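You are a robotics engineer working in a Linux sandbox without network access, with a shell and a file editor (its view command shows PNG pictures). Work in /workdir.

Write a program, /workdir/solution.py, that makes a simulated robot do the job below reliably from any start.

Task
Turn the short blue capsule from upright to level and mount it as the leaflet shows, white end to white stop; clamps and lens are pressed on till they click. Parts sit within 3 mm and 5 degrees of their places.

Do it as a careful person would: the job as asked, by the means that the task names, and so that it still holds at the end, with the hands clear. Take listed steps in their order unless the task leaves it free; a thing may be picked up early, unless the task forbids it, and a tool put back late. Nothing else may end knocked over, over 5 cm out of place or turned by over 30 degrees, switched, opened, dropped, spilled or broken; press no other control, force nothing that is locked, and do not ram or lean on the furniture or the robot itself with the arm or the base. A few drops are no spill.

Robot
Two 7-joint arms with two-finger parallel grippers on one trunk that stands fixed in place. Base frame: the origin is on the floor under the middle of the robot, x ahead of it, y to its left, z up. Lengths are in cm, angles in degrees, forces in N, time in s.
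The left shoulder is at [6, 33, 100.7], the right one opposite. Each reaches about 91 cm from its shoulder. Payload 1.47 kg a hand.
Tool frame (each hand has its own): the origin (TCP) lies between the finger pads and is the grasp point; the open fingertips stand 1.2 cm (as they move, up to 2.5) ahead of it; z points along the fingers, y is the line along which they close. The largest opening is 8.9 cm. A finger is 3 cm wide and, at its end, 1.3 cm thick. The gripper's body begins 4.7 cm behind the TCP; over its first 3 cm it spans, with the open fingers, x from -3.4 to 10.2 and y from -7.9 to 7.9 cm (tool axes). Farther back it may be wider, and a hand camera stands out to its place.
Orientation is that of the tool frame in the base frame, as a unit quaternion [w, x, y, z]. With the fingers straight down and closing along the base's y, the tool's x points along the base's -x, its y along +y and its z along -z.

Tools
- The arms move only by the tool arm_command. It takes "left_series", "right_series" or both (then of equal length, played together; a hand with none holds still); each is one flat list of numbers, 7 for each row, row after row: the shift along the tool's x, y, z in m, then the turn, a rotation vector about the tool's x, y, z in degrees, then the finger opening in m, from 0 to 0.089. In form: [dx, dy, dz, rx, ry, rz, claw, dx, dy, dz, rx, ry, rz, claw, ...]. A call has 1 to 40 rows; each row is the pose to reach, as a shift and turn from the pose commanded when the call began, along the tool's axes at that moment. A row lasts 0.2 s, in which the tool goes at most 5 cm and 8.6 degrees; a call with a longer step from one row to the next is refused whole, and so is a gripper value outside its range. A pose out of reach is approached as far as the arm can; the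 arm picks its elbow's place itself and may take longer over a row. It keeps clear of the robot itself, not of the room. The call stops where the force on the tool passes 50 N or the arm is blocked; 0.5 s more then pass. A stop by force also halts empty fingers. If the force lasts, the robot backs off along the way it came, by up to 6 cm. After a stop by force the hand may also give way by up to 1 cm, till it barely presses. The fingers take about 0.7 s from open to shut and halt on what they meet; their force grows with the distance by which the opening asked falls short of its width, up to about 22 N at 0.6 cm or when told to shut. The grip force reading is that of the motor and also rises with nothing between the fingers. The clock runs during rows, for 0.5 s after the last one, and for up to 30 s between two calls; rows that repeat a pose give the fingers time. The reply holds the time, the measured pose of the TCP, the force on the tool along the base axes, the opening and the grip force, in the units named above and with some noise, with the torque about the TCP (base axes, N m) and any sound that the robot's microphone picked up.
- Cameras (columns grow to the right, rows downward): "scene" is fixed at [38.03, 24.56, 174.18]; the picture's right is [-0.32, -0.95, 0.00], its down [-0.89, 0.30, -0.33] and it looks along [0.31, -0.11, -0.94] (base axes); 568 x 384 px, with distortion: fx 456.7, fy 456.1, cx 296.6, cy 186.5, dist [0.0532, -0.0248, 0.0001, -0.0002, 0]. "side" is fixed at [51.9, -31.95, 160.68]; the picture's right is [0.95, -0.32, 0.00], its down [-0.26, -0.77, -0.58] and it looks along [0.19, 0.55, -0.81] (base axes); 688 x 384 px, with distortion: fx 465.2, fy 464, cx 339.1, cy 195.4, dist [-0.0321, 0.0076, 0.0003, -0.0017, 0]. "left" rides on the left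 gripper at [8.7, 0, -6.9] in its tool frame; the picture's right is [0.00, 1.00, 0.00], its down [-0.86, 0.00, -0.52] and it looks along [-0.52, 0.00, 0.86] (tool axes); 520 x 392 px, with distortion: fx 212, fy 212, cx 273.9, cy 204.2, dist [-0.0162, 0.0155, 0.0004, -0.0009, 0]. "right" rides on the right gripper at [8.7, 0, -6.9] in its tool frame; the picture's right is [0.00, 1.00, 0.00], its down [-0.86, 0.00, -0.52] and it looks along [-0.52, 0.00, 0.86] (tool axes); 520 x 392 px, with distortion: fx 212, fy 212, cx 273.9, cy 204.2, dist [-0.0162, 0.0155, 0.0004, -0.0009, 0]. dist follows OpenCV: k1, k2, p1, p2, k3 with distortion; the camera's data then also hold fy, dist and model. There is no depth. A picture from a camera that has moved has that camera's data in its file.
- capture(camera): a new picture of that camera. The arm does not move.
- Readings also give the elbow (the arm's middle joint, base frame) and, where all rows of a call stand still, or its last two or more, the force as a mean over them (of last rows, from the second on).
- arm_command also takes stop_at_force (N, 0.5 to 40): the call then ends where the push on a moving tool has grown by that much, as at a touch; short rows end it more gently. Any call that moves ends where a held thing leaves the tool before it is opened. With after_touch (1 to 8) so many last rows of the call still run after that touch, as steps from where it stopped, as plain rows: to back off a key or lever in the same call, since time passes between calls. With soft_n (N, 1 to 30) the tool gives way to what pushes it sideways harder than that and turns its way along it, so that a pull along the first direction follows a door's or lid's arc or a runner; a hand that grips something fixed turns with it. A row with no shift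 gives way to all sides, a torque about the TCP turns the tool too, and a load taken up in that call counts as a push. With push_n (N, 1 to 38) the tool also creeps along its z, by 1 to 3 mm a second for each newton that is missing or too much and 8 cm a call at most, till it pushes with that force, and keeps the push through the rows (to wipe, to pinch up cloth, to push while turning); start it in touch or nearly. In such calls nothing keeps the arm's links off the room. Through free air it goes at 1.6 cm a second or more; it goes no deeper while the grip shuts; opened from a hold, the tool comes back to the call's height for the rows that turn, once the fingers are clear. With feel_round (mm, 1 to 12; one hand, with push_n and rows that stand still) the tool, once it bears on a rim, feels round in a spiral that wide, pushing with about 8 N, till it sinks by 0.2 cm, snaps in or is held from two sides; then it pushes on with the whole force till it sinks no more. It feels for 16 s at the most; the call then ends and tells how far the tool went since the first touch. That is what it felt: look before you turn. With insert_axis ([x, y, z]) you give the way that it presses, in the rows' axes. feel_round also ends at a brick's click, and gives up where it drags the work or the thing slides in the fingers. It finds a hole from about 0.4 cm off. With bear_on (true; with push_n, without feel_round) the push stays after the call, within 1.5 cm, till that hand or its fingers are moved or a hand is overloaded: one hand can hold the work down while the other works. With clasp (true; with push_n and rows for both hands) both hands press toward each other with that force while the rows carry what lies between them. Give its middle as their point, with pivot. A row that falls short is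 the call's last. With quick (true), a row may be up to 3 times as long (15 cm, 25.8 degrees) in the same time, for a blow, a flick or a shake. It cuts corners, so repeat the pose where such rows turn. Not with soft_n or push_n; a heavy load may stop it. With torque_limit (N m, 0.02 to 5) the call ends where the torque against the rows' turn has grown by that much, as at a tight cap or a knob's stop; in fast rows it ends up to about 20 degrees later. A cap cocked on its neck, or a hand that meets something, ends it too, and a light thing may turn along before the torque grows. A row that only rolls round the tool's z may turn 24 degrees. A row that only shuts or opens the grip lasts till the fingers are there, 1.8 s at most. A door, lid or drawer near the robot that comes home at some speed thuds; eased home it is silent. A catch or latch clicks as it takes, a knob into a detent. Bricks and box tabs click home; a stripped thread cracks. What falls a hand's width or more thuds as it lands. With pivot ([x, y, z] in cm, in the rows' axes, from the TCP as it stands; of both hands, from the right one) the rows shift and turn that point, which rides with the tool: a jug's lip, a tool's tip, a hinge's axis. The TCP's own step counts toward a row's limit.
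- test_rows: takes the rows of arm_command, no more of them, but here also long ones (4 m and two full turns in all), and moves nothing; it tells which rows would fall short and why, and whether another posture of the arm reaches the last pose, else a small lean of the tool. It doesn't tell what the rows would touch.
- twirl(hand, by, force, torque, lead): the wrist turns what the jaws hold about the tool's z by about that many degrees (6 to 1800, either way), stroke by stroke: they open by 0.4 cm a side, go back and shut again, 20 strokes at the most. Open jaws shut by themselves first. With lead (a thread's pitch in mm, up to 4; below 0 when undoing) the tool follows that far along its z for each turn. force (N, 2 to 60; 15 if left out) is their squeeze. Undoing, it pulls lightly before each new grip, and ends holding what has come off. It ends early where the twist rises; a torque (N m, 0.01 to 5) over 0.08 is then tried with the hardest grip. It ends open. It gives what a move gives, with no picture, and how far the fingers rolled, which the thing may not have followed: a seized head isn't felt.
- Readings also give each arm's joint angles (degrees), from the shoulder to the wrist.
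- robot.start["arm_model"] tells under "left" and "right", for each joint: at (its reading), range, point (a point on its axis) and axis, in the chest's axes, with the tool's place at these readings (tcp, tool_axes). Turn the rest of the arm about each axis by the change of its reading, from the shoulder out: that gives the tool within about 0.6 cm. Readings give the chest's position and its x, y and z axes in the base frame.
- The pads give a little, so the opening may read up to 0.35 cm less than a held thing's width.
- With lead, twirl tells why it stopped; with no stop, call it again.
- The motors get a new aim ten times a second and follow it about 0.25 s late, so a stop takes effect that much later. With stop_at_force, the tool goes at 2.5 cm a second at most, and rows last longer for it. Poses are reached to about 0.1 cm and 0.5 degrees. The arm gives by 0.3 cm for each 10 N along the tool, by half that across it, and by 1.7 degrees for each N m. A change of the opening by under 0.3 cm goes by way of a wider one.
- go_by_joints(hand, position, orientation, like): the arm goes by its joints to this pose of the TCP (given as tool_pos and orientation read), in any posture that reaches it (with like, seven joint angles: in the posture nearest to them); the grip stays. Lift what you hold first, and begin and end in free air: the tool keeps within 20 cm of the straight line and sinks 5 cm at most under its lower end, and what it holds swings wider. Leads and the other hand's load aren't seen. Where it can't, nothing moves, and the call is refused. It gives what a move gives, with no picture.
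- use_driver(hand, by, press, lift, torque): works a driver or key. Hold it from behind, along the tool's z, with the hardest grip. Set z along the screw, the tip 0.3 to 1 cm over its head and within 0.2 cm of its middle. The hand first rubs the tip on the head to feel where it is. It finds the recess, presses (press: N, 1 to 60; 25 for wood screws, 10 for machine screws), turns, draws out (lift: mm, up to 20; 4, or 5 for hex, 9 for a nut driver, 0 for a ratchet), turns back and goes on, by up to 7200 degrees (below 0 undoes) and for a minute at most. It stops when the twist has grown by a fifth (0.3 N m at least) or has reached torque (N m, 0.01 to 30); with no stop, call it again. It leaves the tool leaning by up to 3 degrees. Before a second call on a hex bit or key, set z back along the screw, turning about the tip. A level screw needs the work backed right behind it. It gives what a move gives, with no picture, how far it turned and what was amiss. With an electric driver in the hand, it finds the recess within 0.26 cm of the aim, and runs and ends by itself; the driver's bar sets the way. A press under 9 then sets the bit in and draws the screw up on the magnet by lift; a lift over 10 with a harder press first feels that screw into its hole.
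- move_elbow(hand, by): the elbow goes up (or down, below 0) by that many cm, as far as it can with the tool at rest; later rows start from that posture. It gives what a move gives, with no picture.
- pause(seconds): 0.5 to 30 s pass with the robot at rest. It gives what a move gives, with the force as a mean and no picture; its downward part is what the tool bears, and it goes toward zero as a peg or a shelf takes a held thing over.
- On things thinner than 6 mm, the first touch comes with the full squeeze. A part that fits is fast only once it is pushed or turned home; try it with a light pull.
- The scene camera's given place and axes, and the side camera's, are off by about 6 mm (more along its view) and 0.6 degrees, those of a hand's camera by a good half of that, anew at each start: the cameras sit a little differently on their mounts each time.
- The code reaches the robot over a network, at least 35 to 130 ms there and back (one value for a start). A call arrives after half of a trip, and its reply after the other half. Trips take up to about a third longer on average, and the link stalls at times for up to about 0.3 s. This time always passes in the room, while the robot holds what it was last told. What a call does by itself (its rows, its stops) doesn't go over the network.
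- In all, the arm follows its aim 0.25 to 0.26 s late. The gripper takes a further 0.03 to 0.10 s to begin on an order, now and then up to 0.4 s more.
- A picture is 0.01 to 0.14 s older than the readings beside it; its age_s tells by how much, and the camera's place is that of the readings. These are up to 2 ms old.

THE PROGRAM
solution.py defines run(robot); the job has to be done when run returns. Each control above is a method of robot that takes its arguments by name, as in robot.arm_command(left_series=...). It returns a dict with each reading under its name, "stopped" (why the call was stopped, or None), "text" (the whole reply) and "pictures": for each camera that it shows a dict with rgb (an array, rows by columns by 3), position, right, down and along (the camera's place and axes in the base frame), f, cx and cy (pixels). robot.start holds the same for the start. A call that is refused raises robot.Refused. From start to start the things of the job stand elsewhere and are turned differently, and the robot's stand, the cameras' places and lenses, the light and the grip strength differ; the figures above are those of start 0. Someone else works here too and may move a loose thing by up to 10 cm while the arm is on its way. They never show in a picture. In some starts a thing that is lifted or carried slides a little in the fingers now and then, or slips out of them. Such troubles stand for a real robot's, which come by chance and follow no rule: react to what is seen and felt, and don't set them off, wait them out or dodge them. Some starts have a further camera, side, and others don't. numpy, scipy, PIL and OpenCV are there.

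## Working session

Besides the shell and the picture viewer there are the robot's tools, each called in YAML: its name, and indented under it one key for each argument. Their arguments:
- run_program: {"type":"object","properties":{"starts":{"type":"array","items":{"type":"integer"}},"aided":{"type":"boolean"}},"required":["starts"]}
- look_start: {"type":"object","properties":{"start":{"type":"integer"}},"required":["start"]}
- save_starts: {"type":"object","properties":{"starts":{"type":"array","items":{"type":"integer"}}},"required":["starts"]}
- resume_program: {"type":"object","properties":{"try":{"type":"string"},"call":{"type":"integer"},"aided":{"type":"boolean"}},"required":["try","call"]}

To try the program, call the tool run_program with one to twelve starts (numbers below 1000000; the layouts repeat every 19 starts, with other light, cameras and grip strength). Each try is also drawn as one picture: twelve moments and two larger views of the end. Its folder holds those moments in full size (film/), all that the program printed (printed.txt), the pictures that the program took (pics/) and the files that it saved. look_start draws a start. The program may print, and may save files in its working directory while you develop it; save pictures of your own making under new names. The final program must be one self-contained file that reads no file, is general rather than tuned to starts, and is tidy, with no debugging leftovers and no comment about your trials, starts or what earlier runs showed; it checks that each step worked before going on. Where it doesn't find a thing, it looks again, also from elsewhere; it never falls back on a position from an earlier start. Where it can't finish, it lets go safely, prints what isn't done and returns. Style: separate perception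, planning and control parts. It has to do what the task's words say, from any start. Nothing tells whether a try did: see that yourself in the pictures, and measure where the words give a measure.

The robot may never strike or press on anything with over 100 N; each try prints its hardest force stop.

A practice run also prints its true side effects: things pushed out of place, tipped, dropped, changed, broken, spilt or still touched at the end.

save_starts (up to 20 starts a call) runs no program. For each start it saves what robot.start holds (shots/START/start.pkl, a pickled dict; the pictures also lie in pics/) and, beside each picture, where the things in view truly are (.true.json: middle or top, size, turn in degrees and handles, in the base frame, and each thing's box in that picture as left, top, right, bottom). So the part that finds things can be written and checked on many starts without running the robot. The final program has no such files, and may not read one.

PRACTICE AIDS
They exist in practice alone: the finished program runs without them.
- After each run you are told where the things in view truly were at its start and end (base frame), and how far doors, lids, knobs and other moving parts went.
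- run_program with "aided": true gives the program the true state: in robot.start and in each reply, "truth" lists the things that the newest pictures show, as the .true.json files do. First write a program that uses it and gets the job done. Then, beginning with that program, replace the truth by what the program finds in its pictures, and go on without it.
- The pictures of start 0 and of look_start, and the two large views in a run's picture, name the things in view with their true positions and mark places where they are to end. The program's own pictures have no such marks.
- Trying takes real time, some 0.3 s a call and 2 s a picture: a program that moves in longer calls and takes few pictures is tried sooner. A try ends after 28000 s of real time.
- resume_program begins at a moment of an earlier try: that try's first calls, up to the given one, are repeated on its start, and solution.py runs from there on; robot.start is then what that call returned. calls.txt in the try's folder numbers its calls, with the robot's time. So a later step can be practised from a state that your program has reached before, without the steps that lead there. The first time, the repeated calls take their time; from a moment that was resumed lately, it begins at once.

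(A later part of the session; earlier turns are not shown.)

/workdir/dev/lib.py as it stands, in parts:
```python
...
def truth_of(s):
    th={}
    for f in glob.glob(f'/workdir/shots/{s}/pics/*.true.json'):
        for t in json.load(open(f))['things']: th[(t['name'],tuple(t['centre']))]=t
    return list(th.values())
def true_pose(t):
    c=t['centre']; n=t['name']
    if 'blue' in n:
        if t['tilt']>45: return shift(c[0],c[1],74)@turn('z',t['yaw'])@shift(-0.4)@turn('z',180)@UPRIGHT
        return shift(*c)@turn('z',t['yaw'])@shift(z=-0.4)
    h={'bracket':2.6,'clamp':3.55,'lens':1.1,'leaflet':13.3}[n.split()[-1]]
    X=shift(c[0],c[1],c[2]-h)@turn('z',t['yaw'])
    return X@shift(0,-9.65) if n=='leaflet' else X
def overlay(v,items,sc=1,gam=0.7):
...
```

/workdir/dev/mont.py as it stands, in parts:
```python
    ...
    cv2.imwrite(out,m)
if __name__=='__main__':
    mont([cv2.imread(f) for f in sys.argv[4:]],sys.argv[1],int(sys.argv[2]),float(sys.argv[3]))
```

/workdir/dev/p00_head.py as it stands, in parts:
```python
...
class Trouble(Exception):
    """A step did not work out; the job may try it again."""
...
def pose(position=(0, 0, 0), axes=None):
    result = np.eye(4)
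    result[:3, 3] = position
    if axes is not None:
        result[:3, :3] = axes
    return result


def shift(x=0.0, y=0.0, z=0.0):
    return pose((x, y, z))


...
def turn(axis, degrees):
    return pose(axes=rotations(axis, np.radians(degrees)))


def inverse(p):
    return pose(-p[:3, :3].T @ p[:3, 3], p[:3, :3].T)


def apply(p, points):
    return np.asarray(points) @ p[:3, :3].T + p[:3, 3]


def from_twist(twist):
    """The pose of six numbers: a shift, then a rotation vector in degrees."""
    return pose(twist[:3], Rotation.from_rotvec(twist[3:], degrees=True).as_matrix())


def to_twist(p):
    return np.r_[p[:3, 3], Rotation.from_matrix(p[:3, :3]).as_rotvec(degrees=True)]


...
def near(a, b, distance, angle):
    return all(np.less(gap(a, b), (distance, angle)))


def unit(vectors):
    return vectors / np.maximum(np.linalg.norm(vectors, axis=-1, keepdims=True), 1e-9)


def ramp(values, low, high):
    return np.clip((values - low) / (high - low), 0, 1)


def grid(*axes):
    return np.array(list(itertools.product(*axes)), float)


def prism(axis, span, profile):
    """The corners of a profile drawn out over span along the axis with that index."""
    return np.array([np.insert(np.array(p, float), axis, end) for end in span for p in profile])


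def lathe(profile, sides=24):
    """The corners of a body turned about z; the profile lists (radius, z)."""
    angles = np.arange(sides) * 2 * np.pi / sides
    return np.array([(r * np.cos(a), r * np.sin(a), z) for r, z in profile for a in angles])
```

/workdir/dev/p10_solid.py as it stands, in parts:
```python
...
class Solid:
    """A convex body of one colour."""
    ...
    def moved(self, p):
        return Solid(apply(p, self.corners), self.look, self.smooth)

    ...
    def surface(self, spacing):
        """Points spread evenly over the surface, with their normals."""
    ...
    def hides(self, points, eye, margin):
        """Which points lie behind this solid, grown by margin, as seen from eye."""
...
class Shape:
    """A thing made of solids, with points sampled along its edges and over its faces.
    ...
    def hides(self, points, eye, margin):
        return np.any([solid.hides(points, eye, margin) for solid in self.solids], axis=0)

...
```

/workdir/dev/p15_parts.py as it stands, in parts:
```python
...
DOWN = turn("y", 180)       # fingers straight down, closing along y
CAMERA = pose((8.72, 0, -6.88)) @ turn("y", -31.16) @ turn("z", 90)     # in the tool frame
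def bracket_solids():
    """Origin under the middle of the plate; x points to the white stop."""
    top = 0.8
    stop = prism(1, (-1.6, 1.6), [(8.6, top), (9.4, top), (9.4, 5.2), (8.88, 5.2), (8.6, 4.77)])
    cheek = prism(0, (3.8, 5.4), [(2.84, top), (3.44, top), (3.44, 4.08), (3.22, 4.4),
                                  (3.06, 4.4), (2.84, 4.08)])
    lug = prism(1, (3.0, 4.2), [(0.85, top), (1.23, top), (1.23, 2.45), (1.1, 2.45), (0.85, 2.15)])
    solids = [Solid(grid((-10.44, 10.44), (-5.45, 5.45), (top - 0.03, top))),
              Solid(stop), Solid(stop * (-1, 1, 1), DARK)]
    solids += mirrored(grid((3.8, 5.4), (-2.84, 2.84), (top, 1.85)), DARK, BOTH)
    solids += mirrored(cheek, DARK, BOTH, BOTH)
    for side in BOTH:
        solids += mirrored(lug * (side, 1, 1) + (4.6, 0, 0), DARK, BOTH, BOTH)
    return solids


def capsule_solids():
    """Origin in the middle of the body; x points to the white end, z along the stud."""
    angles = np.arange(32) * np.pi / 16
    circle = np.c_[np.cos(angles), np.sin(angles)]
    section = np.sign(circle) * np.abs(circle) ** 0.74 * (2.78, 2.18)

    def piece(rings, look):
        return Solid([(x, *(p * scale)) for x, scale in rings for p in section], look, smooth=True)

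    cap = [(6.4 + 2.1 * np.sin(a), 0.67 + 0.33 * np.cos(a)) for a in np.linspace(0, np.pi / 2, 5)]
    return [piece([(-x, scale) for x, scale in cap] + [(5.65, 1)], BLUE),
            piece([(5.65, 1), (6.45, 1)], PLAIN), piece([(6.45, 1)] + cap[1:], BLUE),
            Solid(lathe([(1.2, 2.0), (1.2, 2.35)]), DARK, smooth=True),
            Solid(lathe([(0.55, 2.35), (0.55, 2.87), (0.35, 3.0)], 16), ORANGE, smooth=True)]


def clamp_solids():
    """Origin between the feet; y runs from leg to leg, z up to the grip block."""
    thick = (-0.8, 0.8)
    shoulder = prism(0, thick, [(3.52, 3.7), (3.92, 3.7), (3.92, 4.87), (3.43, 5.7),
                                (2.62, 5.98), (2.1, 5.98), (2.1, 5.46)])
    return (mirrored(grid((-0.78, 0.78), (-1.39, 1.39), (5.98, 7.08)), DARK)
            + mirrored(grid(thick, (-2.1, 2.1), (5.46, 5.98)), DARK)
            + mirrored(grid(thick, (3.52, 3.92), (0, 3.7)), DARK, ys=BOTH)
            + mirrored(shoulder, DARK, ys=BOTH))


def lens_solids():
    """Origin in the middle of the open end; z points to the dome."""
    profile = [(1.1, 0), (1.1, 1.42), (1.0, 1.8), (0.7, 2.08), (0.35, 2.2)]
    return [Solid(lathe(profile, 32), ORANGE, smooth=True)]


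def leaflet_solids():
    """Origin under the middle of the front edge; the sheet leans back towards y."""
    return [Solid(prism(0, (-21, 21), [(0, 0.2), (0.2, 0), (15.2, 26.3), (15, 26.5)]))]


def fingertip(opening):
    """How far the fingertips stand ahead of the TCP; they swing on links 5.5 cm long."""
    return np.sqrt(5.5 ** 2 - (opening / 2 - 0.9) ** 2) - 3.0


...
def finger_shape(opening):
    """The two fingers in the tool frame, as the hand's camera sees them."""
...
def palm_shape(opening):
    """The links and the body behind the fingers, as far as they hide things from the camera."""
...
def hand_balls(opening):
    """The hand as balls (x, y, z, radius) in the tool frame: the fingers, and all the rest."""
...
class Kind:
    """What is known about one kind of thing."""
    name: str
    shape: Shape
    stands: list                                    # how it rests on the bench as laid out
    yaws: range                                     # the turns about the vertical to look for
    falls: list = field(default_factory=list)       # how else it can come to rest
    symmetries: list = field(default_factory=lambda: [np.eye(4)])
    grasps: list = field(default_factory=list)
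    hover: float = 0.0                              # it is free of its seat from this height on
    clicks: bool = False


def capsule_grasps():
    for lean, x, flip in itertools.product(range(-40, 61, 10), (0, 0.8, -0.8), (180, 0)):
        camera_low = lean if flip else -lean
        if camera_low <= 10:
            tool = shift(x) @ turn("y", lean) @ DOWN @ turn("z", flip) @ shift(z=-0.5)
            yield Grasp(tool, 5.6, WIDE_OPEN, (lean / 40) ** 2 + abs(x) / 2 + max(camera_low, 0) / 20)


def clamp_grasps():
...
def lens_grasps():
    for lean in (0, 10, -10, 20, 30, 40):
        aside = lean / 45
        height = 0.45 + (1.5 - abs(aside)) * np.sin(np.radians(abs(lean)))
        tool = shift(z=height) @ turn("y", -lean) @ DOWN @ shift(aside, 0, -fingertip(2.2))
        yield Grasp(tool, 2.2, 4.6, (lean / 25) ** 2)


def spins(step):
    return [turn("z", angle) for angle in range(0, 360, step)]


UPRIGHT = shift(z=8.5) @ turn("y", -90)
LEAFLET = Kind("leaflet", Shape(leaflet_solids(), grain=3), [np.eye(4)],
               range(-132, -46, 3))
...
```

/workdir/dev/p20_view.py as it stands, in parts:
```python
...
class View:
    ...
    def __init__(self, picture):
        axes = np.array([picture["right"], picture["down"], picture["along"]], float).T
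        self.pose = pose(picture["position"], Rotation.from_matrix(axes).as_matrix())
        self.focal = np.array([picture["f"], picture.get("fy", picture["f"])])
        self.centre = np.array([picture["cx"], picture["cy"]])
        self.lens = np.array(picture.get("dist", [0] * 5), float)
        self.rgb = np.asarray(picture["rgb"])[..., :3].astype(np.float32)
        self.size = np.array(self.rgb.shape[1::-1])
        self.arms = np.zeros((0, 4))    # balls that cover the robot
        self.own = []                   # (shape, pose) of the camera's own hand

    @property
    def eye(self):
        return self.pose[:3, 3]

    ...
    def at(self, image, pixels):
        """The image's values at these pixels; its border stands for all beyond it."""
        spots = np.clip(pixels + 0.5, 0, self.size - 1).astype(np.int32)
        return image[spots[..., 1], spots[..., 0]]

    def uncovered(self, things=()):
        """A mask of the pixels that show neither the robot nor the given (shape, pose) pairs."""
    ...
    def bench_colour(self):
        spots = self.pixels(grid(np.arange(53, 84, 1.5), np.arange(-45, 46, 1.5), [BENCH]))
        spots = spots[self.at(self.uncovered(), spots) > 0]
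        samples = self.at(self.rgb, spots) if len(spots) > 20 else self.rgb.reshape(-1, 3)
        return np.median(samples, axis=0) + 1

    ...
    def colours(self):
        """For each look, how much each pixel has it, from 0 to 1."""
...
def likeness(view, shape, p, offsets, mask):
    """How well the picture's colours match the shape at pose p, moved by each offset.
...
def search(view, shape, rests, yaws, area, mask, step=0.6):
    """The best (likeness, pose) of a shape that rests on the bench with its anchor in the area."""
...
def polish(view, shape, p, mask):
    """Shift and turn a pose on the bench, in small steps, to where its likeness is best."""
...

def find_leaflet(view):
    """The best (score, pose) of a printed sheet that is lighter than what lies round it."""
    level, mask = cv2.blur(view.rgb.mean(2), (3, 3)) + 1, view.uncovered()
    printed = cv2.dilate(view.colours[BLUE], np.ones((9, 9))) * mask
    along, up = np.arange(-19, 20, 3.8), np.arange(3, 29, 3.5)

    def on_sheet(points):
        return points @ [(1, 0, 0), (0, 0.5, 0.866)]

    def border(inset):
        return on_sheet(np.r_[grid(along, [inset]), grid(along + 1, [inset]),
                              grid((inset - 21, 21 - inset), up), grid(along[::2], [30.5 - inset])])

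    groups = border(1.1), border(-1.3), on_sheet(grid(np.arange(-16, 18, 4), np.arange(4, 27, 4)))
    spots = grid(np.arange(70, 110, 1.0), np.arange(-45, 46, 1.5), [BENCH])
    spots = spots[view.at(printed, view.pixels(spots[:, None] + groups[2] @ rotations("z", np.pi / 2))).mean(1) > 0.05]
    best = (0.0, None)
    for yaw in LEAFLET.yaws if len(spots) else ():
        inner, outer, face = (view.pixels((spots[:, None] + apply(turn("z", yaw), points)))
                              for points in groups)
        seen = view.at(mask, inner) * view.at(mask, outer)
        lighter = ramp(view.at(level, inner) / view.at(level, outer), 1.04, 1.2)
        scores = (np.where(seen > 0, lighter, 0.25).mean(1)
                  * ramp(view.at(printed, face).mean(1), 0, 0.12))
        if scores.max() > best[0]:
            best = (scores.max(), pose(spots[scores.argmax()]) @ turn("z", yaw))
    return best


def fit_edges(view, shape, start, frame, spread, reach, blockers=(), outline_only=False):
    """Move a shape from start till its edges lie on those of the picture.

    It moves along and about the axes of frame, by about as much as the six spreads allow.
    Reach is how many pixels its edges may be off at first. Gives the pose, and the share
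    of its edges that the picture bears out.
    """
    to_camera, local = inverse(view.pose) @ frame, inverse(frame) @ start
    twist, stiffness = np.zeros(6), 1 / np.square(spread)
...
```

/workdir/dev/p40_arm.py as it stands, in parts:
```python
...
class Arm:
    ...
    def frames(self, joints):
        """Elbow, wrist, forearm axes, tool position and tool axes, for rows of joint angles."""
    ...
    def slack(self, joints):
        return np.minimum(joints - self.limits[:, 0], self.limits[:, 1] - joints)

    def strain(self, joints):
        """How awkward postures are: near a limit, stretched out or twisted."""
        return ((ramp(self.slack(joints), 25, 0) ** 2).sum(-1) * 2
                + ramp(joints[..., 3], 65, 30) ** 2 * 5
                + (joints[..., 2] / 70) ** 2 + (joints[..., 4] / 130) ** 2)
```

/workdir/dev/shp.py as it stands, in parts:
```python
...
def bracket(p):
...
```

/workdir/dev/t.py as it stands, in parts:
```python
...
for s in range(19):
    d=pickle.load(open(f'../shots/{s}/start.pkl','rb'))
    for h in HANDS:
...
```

```bash
cd /workdir/dev; python3 - <<'E'
s=open('p15_parts.py').read()
a=s.index("    section = np.sign(circle)"); b=s.index("def clamp_solids")
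s=s[:a]+'''    section = np.sign(circle) * np.abs(circle) ** 0.75 * (2.77, 2.22)
    rings = [(5.9, 1, 1), (6.9, 0.98, 0.97), (7.3, 0.955, 0.915), (7.9, 0.86, 0.81),
             (8.3, 0.73, 0.7), (8.48, 0.48, 0.36)]     # x, and how much y and z shrink there

    def piece(rings, look):
        return Solid([(x, *(p * scale)) for x, *scale in rings for p in section], look, True)

    return [piece(rings[:2], PLAIN), piece(rings[1:], BLUE),
            piece([(-x, *scale) for x, *scale in rings] + rings[:1], BLUE),
            Solid(lathe([(1.18, 2.1), (1.18, 2.34)]), DARK),
            Solid(lathe([(0.53, 2.34), (0.53, 2.89), (0.35, 3.02)], 16), ORANGE, smooth=True)]


'''+s[b:]
s=s.replace('''    solids = [Solid(grid((-10.44, 10.44), (-5.45, 5.45), (top - 0.03, top))),
              Solid(stop), Solid(stop * (-1, 1, 1), DARK)]''','''    solids = [Solid(stop), Solid(stop * (-1, 1, 1), DARK),
              Solid(grid((-10.44, 10.44), (-5.45, 5.45), (top - 0.03, top)))]''')
s=s.replace('''def leaflet_solids():
    """Origin under the middle of the front edge; the sheet leans back towards y."""
    return [Solid(prism(0, (-21, 21), [(0, 0.2), (0.2, 0), (15.2, 26.3), (15, 26.5)]))]
''','''def leaflet_solids():
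    """Origin in the middle of the lower edge; z runs up the sheet, y through it to the back."""
    return [Solid(grid((-21, 21), (0, 0.3), (0, 30.5)))]
''')
s=s.replace('''Shape(leaflet_solids(), grain=3), [np.eye(4)],''','''Shape(leaflet_solids(), grain=3), [turn("x", -30)],''')
s=s.replace('''    hover: float = 0.0                              # it is free of its seat from this height on
    clicks: bool = False
''','''    seats: list = field(default_factory=list)       # in the frame of the bracket
    hover: float = 0.0                              # it is free of its seat from this height on
    clicks: bool = False
    white_end: bool = False                         # its first solid marks one end
''')
a=s.index("UPRIGHT = ")
s=s[:a]+'''LEAFLET = Kind("leaflet", Shape(leaflet_solids(), grain=3), [turn("x", -30)], range(-132, -46, 3))
BRACKET = Kind("bracket", Shape(bracket_solids(), DARK, (4.6, 0, 1.8)), [np.eye(4)],
               range(0, 360, 8), white_end=True)
CAPSULE = Kind("capsule", Shape(capsule_solids(), BLUE, (-4, 0, 0)),
               [shift(z=8.5) @ turn("y", -90)], range(0, 360, 12), falls=[shift(z=2.22)],
               grasps=list(capsule_grasps()), seats=[shift(z=4.08)], hover=4.0, white_end=True)
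CLAMP = Kind("clamp", Shape(clamp_solids(), DARK, (0, 0, 6.4), 0.5), [np.eye(4)],
             range(0, 180, 9), symmetries=spins(180), grasps=list(clamp_grasps()),
             seats=[shift(4.6, 0, 0.85), shift(-4.6, 0, 0.85)], hover=4.3, clicks=True)
LENS = Kind("lens", Shape(lens_solids(), ORANGE, (0, 0, 1.1), 0.5), [np.eye(4)],
            range(1), symmetries=spins(20), grasps=list(lens_grasps()),
            seats=[shift(z=6.42)], hover=1.4, clicks=True)


@dataclass(eq=False)
class Thing:
    kind: Kind
    pose: np.ndarray = None     # in the base frame; None while it is held or its place unknown
    seen_close: bool = False    # whether a hand's camera gave that pose
    seat: np.ndarray = None     # where it sits on the bracket, once it does
'''
open('p15_parts.py','w').write(s)
s=open('p20_view.py').read()
a=s.index("def find_leaflet"); b=s.index("def fit_edges")
s=s[:a]+'''def white_end_first(view, shape, p, mask):
    """Pose p or the same end for end, whichever has the white mark where the picture is lighter."""
    mark, level = shape.solids[0].surface(0.3)[0], view.rgb[..., :2].mean(2) / view.bench_colour[1]
    choices, whiteness = (p, p @ turn("z", 180)), []
    for choice in choices:
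        shown = mark[~shape.hides(mark, apply(inverse(choice), view.eye), -0.02)]
        spots = view.pixels(apply(choice, shown))
        seen = view.at(mask, spots)
        whiteness.append(((view.at(level, spots) * seen).sum() + 0.7 * 5) / (seen.sum() + 5))
    return choices[int(whiteness[1] > whiteness[0] + 0.05)]


def find_leaflet(view):
    """The best (score, pose) of a printed sheet that is lighter than what lies round it."""
    level, mask = cv2.blur(view.rgb.mean(2), (3, 3)) + 1, view.uncovered()
    printed = cv2.dilate(view.colours[BLUE], np.ones((9, 9))) * mask
    along, up = np.arange(-19, 20, 1.9), np.arange(3, 29, 3.5)
    inside, outside = (
        np.r_[grid(along, [0], [inset]), grid((inset - 21, 21 - inset), [0], up),
              grid(along[::4], [0], [30.5 - inset])] for inset in (1.1, -1.3))
    face = grid(np.arange(-16, 18, 4), [0], np.arange(4, 27, 4))
    spots = grid(np.arange(70, 110, 1.0), np.arange(-45, 46, 1.5), [BENCH])

    def pixels(points, yaw):
        return view.pixels(spots[:, None] + apply(turn("z", yaw) @ LEAFLET.stands[0], points))

    spots = spots[view.at(printed, pixels(face, -90)).mean(1) > 0.05]
    best = (0.0, None)
    for yaw in LEAFLET.yaws if len(spots) else ():
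        inner, outer = pixels(inside, yaw), pixels(outside, yaw)
        lighter = ramp(view.at(level, inner) / view.at(level, outer), 1.04, 1.2)
        scores = np.where(view.at(mask, inner) * view.at(mask, outer) > 0, lighter, 0.25).mean(1)
        scores *= ramp(view.at(printed, pixels(face, yaw)).mean(1), 0, 0.12)
        if scores.max() > best[0]:
            best = (scores.max(), pose(spots[scores.argmax()]) @ turn("z", yaw) @ LEAFLET.stands[0])
    return best


'''+s[b:]
s=s.replace('''        self.own = []                   # (shape, pose) of the camera's own hand
''','''        self.tool = None                # the pose of the tool that the camera rides on
        self.own = []                   # (shape, pose) of that hand's fingers, palm and load
''')
open('p20_view.py','w').write(s)
E
cat > p30_scene.py <<'E'
# ======================================================================
# Perception: the bench and the hand
# ======================================================================

def fit_mount(view, opening):
    """How a hand's camera really sits, from the outline of its fingers: (twist, support)."""
    fits = [fit_edges(view, finger_shape(opening), view.pose @ pose(offset) @ inverse(CAMERA),
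                      view.pose, [0.4] * 3 + [0.3] * 3, 10, [(palm_shape(opening), view.tool)], True)
            for offset in grid((-0.5, 0, 0.5), (-0.4, 0, 0.4), [0])]
    fingers, support = max(fits, key=lambda fit: fit[1])
    return to_twist(inverse(view.pose) @ view.tool @ inverse(fingers) @ view.pose), support


def fit_grip(view, kind, grip, opening):
    """The pose of a held part in the tool frame, and its support.

    Between the pads a part can only slide along them and swing about the closing line.
    """
    pads = view.tool @ shift(z=fingertip(opening) - 1)
    fits = []
    for nudge in [np.zeros(3), *grid((-0.5, 0, 0.5), (0, 0.6), (-12, 0, 12))]:
        start = pads @ from_twist([nudge[0], 0, nudge[1], 0, nudge[2], 0]) @ inverse(pads)
        fits.append(fit_edges(view, kind.shape, start @ view.tool @ grip, pads,
                              (0.3, 0.04, 0.2, 0.5, 3, 0.5), 7, view.own[:2]))
        if fits[0][1] > 0.65:
            break
    found, support = max(fits, key=lambda fit: fit[1])
    return inverse(view.tool) @ found, support


class Bench:
    """What is known of the things on the bench, kept up to date from pictures."""

    def __init__(self):
        self.leaflet, self.bracket = Thing(LEAFLET), Thing(BRACKET)
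        self.parts = [Thing(CAPSULE), Thing(CLAMP), Thing(CLAMP), Thing(LENS)]
        self.things = [self.leaflet, self.bracket, *self.parts]
        self.assembly = BRACKET.shape

    def loose(self, kind=None):
        return [p for p in self.parts if p.seat is None and kind in (None, p.kind)]

    def free_seats(self, kind):
        return [seat for seat in kind.seats if not any(p.seat is seat for p in self.parts)]

    def shape(self, thing):
        return self.assembly if thing is self.bracket else thing.kind.shape

    def placed(self, but=()):
        """(shape, pose) of all that stands on the bench at a known place."""
        return [(self.shape(t), t.pose) for t in self.things
                if t.pose is not None and t.seat is None and t not in but]

    def set_seat(self, part, seat):
        """Count a part as mounted; from then on it is found as a piece of the bracket."""
        part.seat, part.pose = seat, None
        solids = BRACKET.shape.solids + [solid.moved(p.seat) for p in self.parts
                                         if p.seat is not None for solid in p.kind.shape.solids]
        self.assembly = Shape(solids, BLUE, (-2, 0, 4)) if len(self.loose()) < 4 else BRACKET.shape

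    def detect(self, view, thing, mask, area=WORK_AREA, fallen=False):
        """The best (likeness, pose) of a thing by its colours."""
        kind, shape = thing.kind, self.shape(thing)
        rests = kind.stands + kind.falls * fallen
        score, p = search(view, shape, rests, kind.yaws, area, mask, 1.0 if shape.look == BLUE else 0.6)
        if p is None:
            return 0.0, None
        if kind.white_end:
            p = white_end_first(view, shape, p, mask)
        return polish(view, shape, p, mask)

    def survey(self, views, wanted, fallen=False):
        """Look for the wanted things all over the bench; one that isn't seen loses its pose."""
        if self.leaflet.pose is None:
            score, p = max((find_leaflet(view) for view in views), key=lambda found: found[0])
            self.leaflet.pose = p if score > 0.5 else None
        done = [t for t in self.things if t not in wanted]
        for thing in wanted:
            others = self.placed(but=[t for t in self.things if t not in done])
            found = [self.detect(view, thing, view.uncovered(others), fallen=fallen) for view in views]
            score, p = max(found, key=lambda f: f[0])
            done.append(thing)
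            if score < 0.55:
                thing.pose, thing.seen_close = None, False
            elif not (thing.seen_close and self.same(thing, p, 2.8, 60)):
                thing.pose, thing.seen_close = p, False

    def align(self, view):
        """Shift a fixed camera so that it shows the bracket where a hand's camera measured it."""
        mask = view.uncovered()
        offsets = grid(np.arange(-3, 3.1, 0.25), np.arange(-3, 3.1, 0.25), [0])
        scores = likeness(view, self.assembly, self.bracket.pose, offsets, mask)
        if scores.max() > 0.55:
            view.pose = pose(-offsets[scores.argmax()]) @ view.pose

    @staticmethod
    def same(thing, p, distance, angle):
        return thing.pose is not None and any(
            near(thing.pose @ s, p, distance, angle) for s in thing.kind.symmetries)

    def refine(self, view, thing, start, play):
        """Fit a thing's edges in a close picture, from a pose that is off by about play."""
        shape, others = self.shape(thing), self.placed(but=[thing, self.leaflet])
        centre = apply(start, shape.corners.mean(0))
        reach = np.clip(2 + 1.5 * play * view.focal[0] / np.linalg.norm(centre - view.eye), 3, 12)
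        spread = (play, play, 0.15, 0.3, 0.3, 8 * play if thing.kind is not LENS else 0.01)
        return fit_edges(view, shape, start, pose(centre), spread, reach, view.own + others)

    def measure(self, view, thing, radius=13.0, fallen=False):
        """Find a thing in a close picture within radius of where it was; tells whether it did."""
        shape = self.shape(thing)
        mask = view.uncovered(self.placed(but=[thing, self.leaflet]))
        score, p = polish(view, shape, thing.pose, mask) if thing.seen_close else (0.0, None)
        for reach in (4.0, radius):
            if score < 0.75:
                middle = apply(thing.pose, shape.anchor)[:2]
                area = [(c - reach, c + reach) for c in middle]
                score, p = max((score, p), self.detect(view, thing, mask, area, fallen),
                               key=lambda found: found[0])
        if score < 0.55:
            return False
        p, support = self.refine(view, thing, p, 0.4)
        if support > 0.45:
            thing.pose, thing.seen_close = p, True
        return support > 0.45

    def confirm(self, view, thing, play=0.3):
        """Correct a thing's pose slightly from a close picture; tells whether it is still there."""
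        p, support = self.refine(view, thing, thing.pose, play)
        if support > 0.4:
            thing.pose = p
        return support > 0.4


E
cat > p45_plan.py <<'E'
# ======================================================================
# Planning: grasps, routes and paths
# ======================================================================

BACK = 6.0          # the straight way in to a grasp and out of it
HEADROOM = 10.5     # over the bench, for whatever travels


def moved_balls(balls, position, axes):
    """Balls given in the tool frame, for rows of tool positions and axes."""
    centres = position[:, None] + np.einsum("nij,kj->nki", axes, balls[:, :3])
    return np.concatenate([centres, np.broadcast_to(balls[:, 3:], centres.shape[:2] + (1,))], -1)


class Obstacles:
    """The bench top, the robot's mast and other arm, and a box round each solid."""

    def __init__(self, placed, other_arm):
        boxes = [(p @ pose(solid.centre), solid.half_size) for shape, p in placed
                 for solid in shape.solids] + [(shift(-2, 0, 120), (9, 7, 50))]
        self.centres = np.array([frame[:3, 3] for frame, _ in boxes])
        self.axes = np.array([frame[:3, :3] for frame, _ in boxes])
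        self.halves = np.array([half for _, half in boxes])
        self.other_arm = other_arm

    def clearance(self, balls):
        """For each row of balls, how far they keep from everything."""
        centres, radii = balls[..., :3], balls[..., 3]
        low, high = centres.min((0, 1)) - 12, centres.max((0, 1)) + 12
        size = np.linalg.norm(self.halves, axis=1, keepdims=True)
        least = centres[..., 2] - BENCH
        for k in np.flatnonzero(((self.centres + size > low) & (self.centres - size < high)).all(1)):
            outside = np.maximum(np.abs((centres - self.centres[k]) @ self.axes[k]) - self.halves[k], 0)
            least = np.minimum(least, np.sqrt((outside ** 2).sum(-1)))
        for ball in self.other_arm:
            if ((ball[:3] + ball[3] > low) & (ball[:3] - ball[3] < high)).all():
                least = np.minimum(least, np.linalg.norm(centres - ball[:3], axis=-1) - ball[3] - 2)
        return (least - radii).min(1)


@dataclass
class Stop:
    """Where and how a hand takes or leaves a part."""
    hand: str
    grasp: Grasp
    part: np.ndarray        # the part's pose there
    above: np.ndarray       # the tool over it, high enough to travel with the part
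    clear: np.ndarray       # the empty tool, drawn back and high enough to travel
    joints: dict            # a posture for each of these two
    cost: float


@dataclass
class Route:
    thing: Thing
    take: Stop
    leave: Stop
    seat: np.ndarray = None     # None where the part is only set down, for a new grasp


class Planner:
    """Chooses hands, grasps, postures and paths that reach and touch nothing."""

    def __init__(self, start, bench):
        self.arms = {hand: Arm(hand, start) for hand in HANDS}
        self.bench = bench

    def parking(self, hand, wrist=0.0):
        return np.array([-45, -15, 0, 115, 0, 80, 0]) * self.arms[hand].signs + [0] * 6 + np.eye(7)[6] * wrist

    def cover(self, hand, joints):
        """Balls that cover an arm and its hand."""
        arm, joints = self.arms[hand], np.array([joints], float)
        balls = np.concatenate(hand_balls(WIDE_OPEN))
        return np.r_[arm.balls(joints)[0], moved_balls(balls, *arm.frames(joints)[3:])[0]]

    def obstacles(self, hand, but=(), other_joints=None):
        other = HANDS[1 - HANDS.index(hand)]
        balls = self.cover(other, self.parking(other) if other_joints is None else other_joints)
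        return Obstacles(self.bench.placed(but), balls[balls[:, 3] > 1])

    def follow(self, hand, tools, obstacles):
        """The easiest run of like postures through tool poses: (cost, postures), or None."""
        arm, choices = self.arms[hand], []
        for tool in tools:
            choices.append(arm.postures(tool))
            if not len(choices[-1]):
                return None
        runs = choices[0][np.argsort(arm.strain(choices[0]))[:60:3]][:, None]
        for postures in choices[1:]:
            nearest = ((runs[:, -1:] - postures) ** 2).sum(-1).argmin(1)
            runs = np.concatenate([runs, postures[nearest][:, None]], 1)
        jump = np.abs(np.diff(runs, axis=1)).max((1, 2), initial=0)
        costs = arm.strain(runs).max(1) + ramp(jump, 22, 40) * 3
        body = hand_balls(WIDE_OPEN)[1][:-4]
        for k in [k for k in np.argsort(costs) if jump[k] < 40][:4]:
            links, own = arm.balls(runs[k]), moved_balls(body, *arm.frames(runs[k])[3:])
            apart = np.linalg.norm(links[:, :, None, :3] - own[:, None, :, :3], axis=-1)
            if (obstacles.clearance(links).min() > 1.5
                    and (apart - links[:, :, None, 3] - own[:, None, :, 3]).min() > 0):
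                return costs[k], runs[k]
        return None

    def stop(self, hand, kind, grasp, part, obstacles):
        """The Stop for this grasp on a part at this pose, or None if the arm can't make it."""
        contact = part @ grasp.tool
        fingers, body = hand_balls(grasp.opening)
        back = contact @ shift(z=-BACK)
        lowest = (apply(back, body[:, :3])[:, 2] - body[:, 3]).min()
        lowest = min(lowest, apply(back, fingers[:, :3])[:, 2].min())
        clear = shift(z=max(BENCH + HEADROOM - lowest, 0)) @ back
        rise = max(BENCH + HEADROOM - apply(part, kind.shape.corners)[:, 2].min(), kind.hover + 3)
        above = shift(z=rise) @ contact
        way = np.concatenate([np.linspace(a[:3, 3], b[:3, 3], 4) for a, b in
                              ((contact, back), (contact, above), (back, clear))])
        axes = np.broadcast_to(contact[:3, :3], (len(way), 3, 3))
        fingers = np.r_[fingers, hand_balls(grasp.width)[0]]
        room = obstacles.clearance(moved_balls(body, way, axes)).min()
        if room < 0.3:
            return None
        tight = obstacles.clearance(moved_balls(fingers, way, axes)).min()
        found = self.follow(hand, (contact, above, clear), obstacles) if tight > 0.05 else None
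        if found is None:
            return None
        cost = found[0] + 2 * ramp(room, 2, 0.3) + ramp(tight, 0.6, 0.05)
        return Stop(hand, grasp, part, above, clear, dict(above=found[1][1], clear=found[1][2]), cost)

    def best_stop(self, hand, kind, grasp, parts, obstacles):
        stops = [self.stop(hand, kind, grasp, part @ s, obstacles)
                 for part in parts for s in kind.symmetries]
        return min(filter(None, stops), key=lambda stop: stop.cost, default=None)

    def stops(self, kind, part, but=()):
        """The best Stop for each hand and grasp that serve a part at this pose."""
        found = {}
        for hand in HANDS:
            obstacles = self.obstacles(hand, but)
            for grasp in kind.grasps:
                found[hand, grasp] = self.best_stop(hand, kind, grasp, [part], obstacles)
        return {key: stop for key, stop in found.items() if stop}

    def route(self, kind, shunned):
        """The best way to bring a loose part of this kind to a seat, or at least nearer to one.

        Shunned counts how often each (hand, grasp) has failed.
        """
        def price(stop):
            return stop.cost + (stop.grasp.cost + 2 * shunned.get((stop.hand, stop.grasp), 0)) / 2

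        takes = [(thing, stop) for thing in self.bench.loose(kind) if thing.pose is not None
                 for stop in self.stops(kind, thing.pose, [thing]).values()]
        leaves = [(seat, stop) for seat in self.bench.free_seats(kind)
                  for stop in self.stops(kind, self.bench.bracket.pose @ seat).values()]
        if not takes or not leaves:
            raise Trouble(f"no grasp reaches the {kind.name if leaves else 'bracket'}")
        options = [(price(take) + price(leave), Route(thing, take, leave, seat))
                   for thing, take in takes for seat, leave in leaves
                   if take.hand == leave.hand and take.grasp is leave.grasp]
        direct = min((cost for cost, _ in options), default=np.inf)
        thing = min(takes, key=lambda take: price(take[1]))[0]
        takes = sorted((stop for t, stop in takes if t is thing), key=price)[:4]
        leaves = sorted((stop for _, stop in leaves), key=price)[:4]
        floor = price(takes[0]) + price(leaves[0]) + 4
        obstacles = {hand: self.obstacles(hand, [thing]) for hand in HANDS}

        def link(stops, spot):
            pairs = [(stop, self.best_stop(stop.hand, kind, stop.grasp, [spot], obstacles[stop.hand]))
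                     for stop in stops]
            return min(((price(a) + b.cost, a, b) for a, b in pairs if b),
                       key=lambda pair: pair[0], default=None)

        for spot in self.resting_places(thing) if direct > floor + 1 else ():
            first = link(takes, spot)
            second = first and link(leaves, spot)
            if second:
                options.append((first[0] + second[0] + 4, Route(thing, first[1], first[2])))
                if options[-1][0] < floor + 2.5:
                    break
        if not options:
            raise Trouble(f"no way leads from the {kind.name} to its seat")
        return min(options, key=lambda option: option[0])[1]

    def resting_places(self, thing):
        """Poses on free parts of the bench to set a part down at, the handiest first."""
        kind = thing.kind
        size = np.ptp(kind.shape.corners, axis=0).max() / 2
        spots = grid(np.arange(55.0 + size / 2, 72, 3), np.arange(-33, 34, 3), [BENCH + 3])
        others = Obstacles(self.bench.placed([thing]), ())
        balls = np.c_[spots + (0, 0, 0), np.zeros(len(spots))][:, None]
        room = others.clearance(balls, bench=False) - size
        order = np.argsort((spots[:, 0] - 55) / 4 + np.abs(spots[:, 1]) / 6 + 4 * ramp(room, 8, 2))
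        chosen = []
        for k in order[room[order] > 2]:
            if len(chosen) < 6 and all(np.linalg.norm(spots[k] - spot) > 7 for spot in chosen):
                chosen.append(spots[k])
        rest = shift(z=2.22) if kind is CAPSULE else np.eye(4)
        yaws = range(0, 360 // len(kind.symmetries), 30)
        return [shift(x, y, BENCH) @ turn("z", yaw) @ rest for x, y, _ in chosen for yaw in yaws]

    def lookout(self, target, distance, swing=0.0):
        """A (hand, tool pose, posture) from which a hand's camera has a good view of target."""
        options = []
        for hand in HANDS:
            obstacles = self.obstacles(hand)
            x, y, _ = target - self.arms[hand].shoulder
            for aside, lean, roll in itertools.product((0, 25, -25), (25, 10), (0, 180)):
                # The target is to show above the fingers, 17 degrees off the tool's z.
                heading = np.degrees(np.arctan2(y, x)) + aside + swing
                tool = (pose(target) @ turn("z", heading) @ turn("y", -lean - 17) @ DOWN
                        @ turn("z", roll) @ shift(z=-distance) @ turn("y", 17) @ pose(-CAMERA[:3, 3]))
                balls = moved_balls(np.concatenate(hand_balls(WIDE_OPEN)), tool[None, :3, 3],
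                                    tool[None, :3, :3])
                found = obstacles.clearance(balls)[0] > 5 and self.follow(hand, [tool], obstacles)
                if found:
                    cost = found[0] + abs(aside) / 30 + (25 - lean) / 20 + abs(y) / 30
                    options.append((cost, hand, tool, found[1][0]))
        if not options:
            raise Trouble("no hand can get a view of the bench there")
        return min(options, key=lambda option: option[0])[1:]

    def path(self, hand, start, goal, load, other_joints, barred=()):
        """Postures to pass on the way from start to goal; load is balls round a held part."""
        arm = self.arms[hand]
        obstacles = self.obstacles(hand, other_joints=other_joints)
        fingers, body = hand_balls(WIDE_OPEN)
        balls = np.r_[fingers[::3], body, load]

        def clearances(joints):
            tool = moved_balls(balls, *arm.frames(joints)[3:])
            return obstacles.clearance(np.concatenate([tool, arm.balls(joints)], 1))

        def passable(a, b):
            room = clearances(np.linspace(a, b, int(np.abs(b - a).max() / 4) + 3))
            part = np.linspace(0, 1, len(room))
            needed = np.minimum(room[0] - 0.5 + 6 * part, room[-1] - 0.5 + 6 * (1 - part))
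            return (room > np.minimum(needed, 4.0)).all()

        nodes = [np.array(start, float), np.array(goal, float)]
        for joints, rise in itertools.product(nodes[:2], (8, 18)):
            tool = arm.tool(joints)
            inward = unit((arm.shoulder - tool[:3, 3]) * (1, 1, 0)) * rise * 0.6
            postures = arm.postures(pose(inward + (0, 0, rise)) @ tool)
            nodes += list(postures[np.argsort(((postures - joints) ** 2).sum(1))[:1]])
        for joints in nodes[:2]:
            nodes.append(np.r_[joints[0] + joints[2], -20, 0, 100, 0, 80, joints[6]])
        nodes = nodes[:2] + [n for n in nodes[2:] if arm.slack(n).min() > 2 and clearances(n[None]) > 4]
        queue, reached = [(0.0, [0])], set()
        while queue:
            length, way = heapq.heappop(queue)
            if way[-1] in reached or tuple(way[:2]) in barred:
                continue
            if len(way) > 1 and not passable(nodes[way[-2]], nodes[way[-1]]):
                continue
            if way[-1] == 1:
                return [nodes[k] for k in way[1:]], tuple(way[:2])
            reached.add(way[-1])
            for k in set(range(len(nodes))) - reached:
                step = 30 + np.linalg.norm(nodes[k] - nodes[way[-1]])
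                heapq.heappush(queue, (length + step, way + [k]))
        raise Trouble(f"the {hand} arm has no free path")


E
python3 - <<'E'
s=open('/workdir/dev/p45_plan.py').read()
s=s.replace("def clearance(self, balls):","def clearance(self, balls, bench=True):").replace("least = centres[..., 2] - BENCH\n","least = centres[..., 2] - BENCH if bench else np.full(radii.shape, 12.0)\n")
s=s.replace("np.c_[spots + (0, 0, 0), np.zeros(len(spots))]","np.c_[spots, np.zeros(len(spots))]").replace("np.full(radii.shape, 12.0)","np.full(radii.shape, 99.0)")
s=s.replace("return np.array([-45, -15, 0, 115, 0, 80, 0]) * self.arms[hand].signs + [0] * 6 + np.eye(7)[6] * wrist","return np.r_[np.array([-45, -15, 0, 115, 0, 80]) * self.arms[hand].signs[:6], wrist]")
open('/workdir/dev/p45_plan.py','w').write(s)
E
sed -i 's/@UPRIGHT/@CAPSULE.stands[0]/; s/return X@shift(0,-9.65) if/return X@shift(0,-9.65)@LEAFLET.stands[0] if/' lib.py
cat > tplan.py <<'E'
exec(open('lib.py').read())
LF={0:(92,8,-85),1:(94,-14,-80),2:(76.5,13,-92),3:(87,-1.5,-81),4:(86,1,-86),5:(81,3,-98),6:(91,4,-90),7:(83,7.5,-83),8:(96,-16.5,-78),9:(90,-16.5,-98),10:(86,-7.5,-80),11:(89.5,-7,-75),12:(90,4,-99),13:(77.6,-7.3,-99),14:(93.5,2,-99),15:(87,-10,-97),16:(86.5,-12,-90),17:(88,6,-97),18:(84.5,-7,-88)}
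def setup(s):
    d=pickle.load(open(f'../shots/{s}/start.pkl','rb')); b=Bench(); T=truth_of(s)
    for t in T:
        for th in b.things:
            if th.pose is None and th.kind.name==t['name'].split()[-1]: th.pose=true_pose(t); break
    x,y,a=LF[s]; b.leaflet.pose=shift(x,y,74)@turn('z',a)@LEAFLET.stands[0]
    return d,b
def desc(st,kind):
    c=st.part@st.grasp.tool
    return f"{st.hand[0]} g{kind.grasps.index(st.grasp)} w{st.grasp.width} gc{st.grasp.cost:.1f} tilt{np.degrees(np.arccos(-c[2,2])):.0f} c={st.cost:.1f} q={st.joints['above'].round().astype(int)}"
def play(d,b,tag):
    P=Planner(d,b); q={h:P.parking(h) for h in HANDS}
    for th in(b.bracket,b.parts[0]):
        h,tool,j=P.lookout(apply(th.pose,th.kind.shape.corners.mean(0)),26); print(tag,' look',h,tool[:3,3],j.round())
    for kind in(CAPSULE,CLAMP,CLAMP,LENS):
        for it in range(3):
            t0=time.time()
            try:
                r=P.route(kind,{}); t1=time.time(); h=r.take.hand; o=q[HANDS[1-HANDS.index(h)]]
                p1,_=P.path(h,q[h],r.take.joints['clear'],np.zeros((0,4)),o); keep=r.thing.pose; r.thing.pose=None
                load=np.c_[apply(inverse(r.take.grasp.tool),kind.shape.skin[::8]),np.full(len(kind.shape.skin[::8]),0.3)]
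                p2,_=P.path(h,r.take.joints['above'],r.leave.joints['above'],load,o)
            except Trouble as e: print(tag,'  FAIL',kind.name,e); return False
            print(tag,' ',kind.name,desc(r.take,kind),'->',desc(r.leave,kind),'SEAT' if r.seat is not None else f'DOWN {to_twist(r.leave.part)[[0,1,5]]}',len(p1),len(p2),f'{t1-t0:.1f}s {time.time()-t1:.1f}s')
            if r.seat is not None: b.set_seat(r.thing,r.seat); break
            r.thing.pose=r.leave.part
    return True
if __name__=='__main__':
  for s in range(int(sys.argv[1]),int(sys.argv[2])):
    d,b=setup(s); play(d,b,s)
E
export OMP_NUM_THREADS=1 OPENBLAS_NUM_THREADS=1; python3 tplan.py 0 10 > o1.txt 2>&1 & python3 tplan.py 10 19 > o2.txt 2>&1; wait; grep -v look o1.txt o2.txt | cut -d: -f2- | sed 's/  */ /g'
```

```text
0 FAIL capsule the left arm has no free path
1 capsule r g30 w5.6 gc0.6 tilt60 c=0.5 q=[-28 29 33 123 26 -33 148] -> r g30 w5.6 gc0.6 tilt30 c=0.1 q=[ 29 31 -8 98 -33 34 72] SEAT 2 2 1.2s 0.1s
1 clamp r g1 w2.8 gc0.2 tilt10 c=0.0 q=[ 28 44 6 62 2 66 142] -> r g1 w2.8 gc0.2 tilt10 c=0.2 q=[ 23 28 1 88 -9 58 -128] SEAT 1 2 1.2s 0.1s
1 clamp l g0 w2.8 gc0.0 tilt0 c=0.0 q=[12 27 0 87 0 66 66] -> l g0 w2.8 gc0.0 tilt0 c=0.0 q=[ 23 20 3 98 -1 63 -34] DOWN [ 56.96 9. 120. ] 1 1 1.3s 0.1s
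1 clamp r g1 w2.8 gc0.2 tilt10 c=0.1 q=[ 23 41 21 67 -4 72 100] -> r g1 w2.8 gc0.2 tilt10 c=0.2 q=[ 18 43 -1 63 -7 67 -136] SEAT 1 2 0.7s 0.1s
1 lens l g3 w2.2 gc0.6 tilt20 c=0.9 q=[ 8 38 2 85 12 40 144] -> l g3 w2.2 gc0.6 tilt20 c=1.0 q=[ 27 54 19 58 -25 51 -156] SEAT 1 1 3.3s 0.1s
2 capsule l g30 w5.6 gc0.6 tilt60 c=0.5 q=[ 61 42 -12 80 -65 51 -72] -> l g30 w5.6 gc0.6 tilt30 c=0.1 q=[ 12 37 10 87 29 55 -96] SEAT 2 2 1.2s 0.2s
2 clamp l g0 w2.8 gc0.0 tilt0 c=0.0 q=[ -5 20 2 96 -1 63 -88] -> l g0 w2.8 gc0.0 tilt0 c=0.1 q=[ 23 35 2 74 -1 71 -74] SEAT 1 1 1.2s 0.0s
2 clamp l g0 w2.8 gc0.0 tilt0 c=0.0 q=[ 10 9 -7 113 1 59 88] -> l g0 w2.8 gc0.0 tilt0 c=0.2 q=[ 30 43 3 61 -2 76 -66] SEAT 1 2 0.6s 0.1s
2 lens l g0 w2.2 gc0.0 tilt0 c=0.5 q=[ 11 22 1 104 0 54 -132] -> l g0 w2.2 gc0.0 tilt0 c=0.4 q=[ 27 40 2 74 -1 65 -70] SEAT 1 2 4.0s 0.1s
3 FAIL capsule no way leads from the capsule to its seat
4 capsule r g30 w5.6 gc0.6 tilt60 c=0.6 q=[ 7 21 -34 135 -54 -49 -146] -> r g30 w5.6 gc0.6 tilt30 c=0.1 q=[ 10 35 6 91 33 46 -86] SEAT 2 2 1.1s 0.1s
4 clamp r g3 w2.8 gc1.0 tilt20 c=0.1 q=[ 24 47 6 59 13 63 120] -> r g3 w2.8 gc1.0 tilt20 c=0.4 q=[ 16 37 6 75 16 59 114] SEAT 1 1 1.2s 0.1s
4 clamp l g0 w2.8 gc0.0 tilt0 c=0.0 q=[ 13 28 2 86 -1 67 -102] -> l g0 w2.8 gc0.0 tilt0 c=0.0 q=[ 24 17 -2 101 1 62 142] DOWN [ 56.96 12. -60. ] 1 1 1.4s 0.1s
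4 clamp r g3 w2.8 gc1.0 tilt20 c=0.1 q=[22 46 22 62 4 72 96] -> r g3 w2.8 gc1.0 tilt20 c=0.4 q=[ 9 28 5 89 19 57 104] SEAT 1 2 0.7s 0.1s
4 lens l g2 w2.2 gc0.2 tilt10 c=0.5 q=[ 9 26 -1 101 -1 43 6] -> l g2 w2.2 gc0.2 tilt10 c=1.1 q=[35 53 -1 54 -1 63 14] SEAT 1 2 3.2s 0.1s
5 capsule r g30 w5.6 gc0.6 tilt60 c=0.4 q=[ 17 29 -23 119 -48 -38 -142] -> r g30 w5.6 gc0.6 tilt30 c=0.1 q=[ 15 28 9 103 35 39 -84] SEAT 2 1 1.1s 0.1s
5 clamp l g0 w2.8 gc0.0 tilt0 c=0.0 q=[ 14 32 2 78 -1 69 134] -> l g0 w2.8 gc0.0 tilt0 c=0.1 q=[ 28 35 1 74 0 71 110] SEAT 1 1 1.1s 0.0s
5 clamp l g1 w2.8 gc0.2 tilt10 c=0.1 q=[ 0 44 1 60 9 72 108] -> l g1 w2.8 gc0.2 tilt10 c=0.2 q=[ 30 40 4 68 7 68 112] SEAT 1 2 0.5s 0.1s
5 lens r g2 w2.2 gc0.2 tilt10 c=0.5 q=[22 49 -3 63 4 58 -8] -> r g2 w2.2 gc0.2 tilt10 c=0.3 q=[ 27 29 1 95 7 48 -38] SEAT 1 1 3.5s 0.0s
6 FAIL capsule no way leads from the capsule to its seat
7 capsule r g30 w5.6 gc0.6 tilt60 c=0.9 q=[ 43 21 -47 140 -37 -45 -148] -> r g30 w5.6 gc0.6 tilt30 c=0.1 q=[ 19 50 3 65 30 60 -88] SEAT 2 2 1.0s 0.1s
7 clamp l g0 w2.8 gc0.0 tilt0 c=0.0 q=[ 14 31 1 80 0 69 108] -> l g0 w2.8 gc0.0 tilt0 c=0.4 q=[ 23 46 0 56 0 78 118] SEAT 1 1 1.1s 0.0s
7 clamp l g3 w2.8 gc1.0 tilt20 c=0.0 q=[-6 19 -1 98 20 72 60] -> l g3 w2.8 gc1.0 tilt20 c=0.5 q=[ 21 47 5 59 15 65 114] SEAT 1 2 0.5s 0.1s
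7 lens l g2 w2.2 gc0.2 tilt10 c=0.5 q=[38 29 2 96 -2 45 4] -> l g2 w2.2 gc0.2 tilt10 c=0.3 q=[ 23 44 1 71 7 58 -44] SEAT 1 2 4.0s 0.1s
8 capsule r g30 w5.6 gc0.6 tilt60 c=0.4 q=[ 12 35 4 104 68 -35 134] -> r g30 w5.6 gc0.6 tilt30 c=0.1 q=[ 24 35 -8 95 -21 25 46] SEAT 2 1 1.1s 0.1s
8 clamp l g7 w7.8 gc3.1 tilt30 c=0.1 q=[-11 33 11 92 29 45 98] -> l g7 w7.8 gc3.1 tilt30 c=0.5 q=[ 45 53 -10 62 -11 40 -142] SEAT 1 2 1.0s 0.1s
8 clamp l g7 w7.8 gc3.1 tilt30 c=5.8 q=[ 12 71 13 28 13 64 122] -> l g7 w7.8 gc3.1 tilt30 c=0.2 q=[ 41 16 -9 120 -36 23 -116] DOWN [56.96 3. 0. ] 1 1 0.7s 0.1s
8 clamp r g6 w7.8 gc2.6 tilt15 c=0.6 q=[ 24 49 16 58 -3 87 -144] -> r g6 w7.8 gc2.6 tilt15 c=0.7 q=[17 51 -2 57 -6 58 28] SEAT 1 2 0.6s 0.1s
8 lens l g2 w2.2 gc0.2 tilt10 c=0.5 q=[16 46 1 67 -2 56 8] -> l g2 w2.2 gc0.2 tilt10 c=0.5 q=[ 33 21 0 107 2 41 -8] DOWN [ 55.55 0. 140. ] 1 1 4.4s 0.0s
8 lens r g2 w2.2 gc0.2 tilt10 c=0.5 q=[ 30 37 2 78 4 73 -150] -> r g2 w2.2 gc0.2 tilt10 c=0.3 q=[16 42 -1 74 -1 54 6] SEAT 1 2 4.2s 0.1s
9 FAIL capsule the right arm has no free path
10 FAIL capsule no way leads from the capsule to its seat
11 FAIL capsule the right arm has no free path
12 FAIL capsule no way leads from the capsule to its seat
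13 capsule r g30 w5.6 gc0.6 tilt60 c=0.5 q=[ 3 26 19 123 63 -46 142] -> r g30 w5.6 gc0.6 tilt30 c=0.1 q=[ 8 25 10 107 36 37 -84] SEAT 2 1 1.3s 0.2s
13 clamp l g1 w2.8 gc0.2 tilt10 c=0.0 q=[ 25 26 -1 87 -7 74 -46] -> l g1 w2.8 gc0.2 tilt10 c=1.1 q=[ 27 50 5 51 6 77 102] SEAT 1 1 1.4s 0.1s
13 clamp l g3 w2.8 gc1.0 tilt20 c=0.0 q=[ 18 39 -1 71 -20 64 -104] -> l g3 w2.8 gc1.0 tilt20 c=2.1 q=[ 28 55 12 45 9 75 106] SEAT 1 2 0.7s 0.1s
13 lens l g3 w2.2 gc0.6 tilt20 c=0.9 q=[ 5 52 5 62 7 49 148] -> l g3 w2.2 gc0.6 tilt20 c=0.7 q=[ 27 43 6 74 15 52 116] SEAT 1 2 3.1s 0.1s
14 FAIL capsule the left arm has no free path
15 FAIL capsule the right arm has no free path
16 capsule l g31 w5.6 gc1.0 tilt60 c=0.5 q=[ 54 53 18 62 -80 72 -74] -> l g31 w5.6 gc1.0 tilt30 c=0.1 q=[ 48 44 -7 74 -29 60 94] SEAT 2 1 1.3s 0.1s
16 clamp l g0 w2.8 gc0.0 tilt0 c=0.0 q=[ 22 25 0 89 0 66 120] -> l g0 w2.8 gc0.0 tilt0 c=0.4 q=[38 45 -1 57 1 78 74] SEAT 1 2 1.2s 0.1s
16 clamp l g3 w2.8 gc1.0 tilt20 c=0.0 q=[ 5 42 2 67 19 63 110] -> l g3 w2.8 gc1.0 tilt20 c=0.5 q=[ 40 46 -6 60 -16 69 -102] SEAT 1 2 0.5s 0.1s
16 lens r g0 w2.2 gc0.0 tilt0 c=0.5 q=[ 11 41 1 74 -1 65 136] -> r g0 w2.2 gc0.0 tilt0 c=0.4 q=[ 24 37 2 79 -2 64 -10] SEAT 1 2 4.1s 0.1s
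17 FAIL capsule no way leads from the capsule to its seat
18 FAIL capsule the right arm has no free path
```

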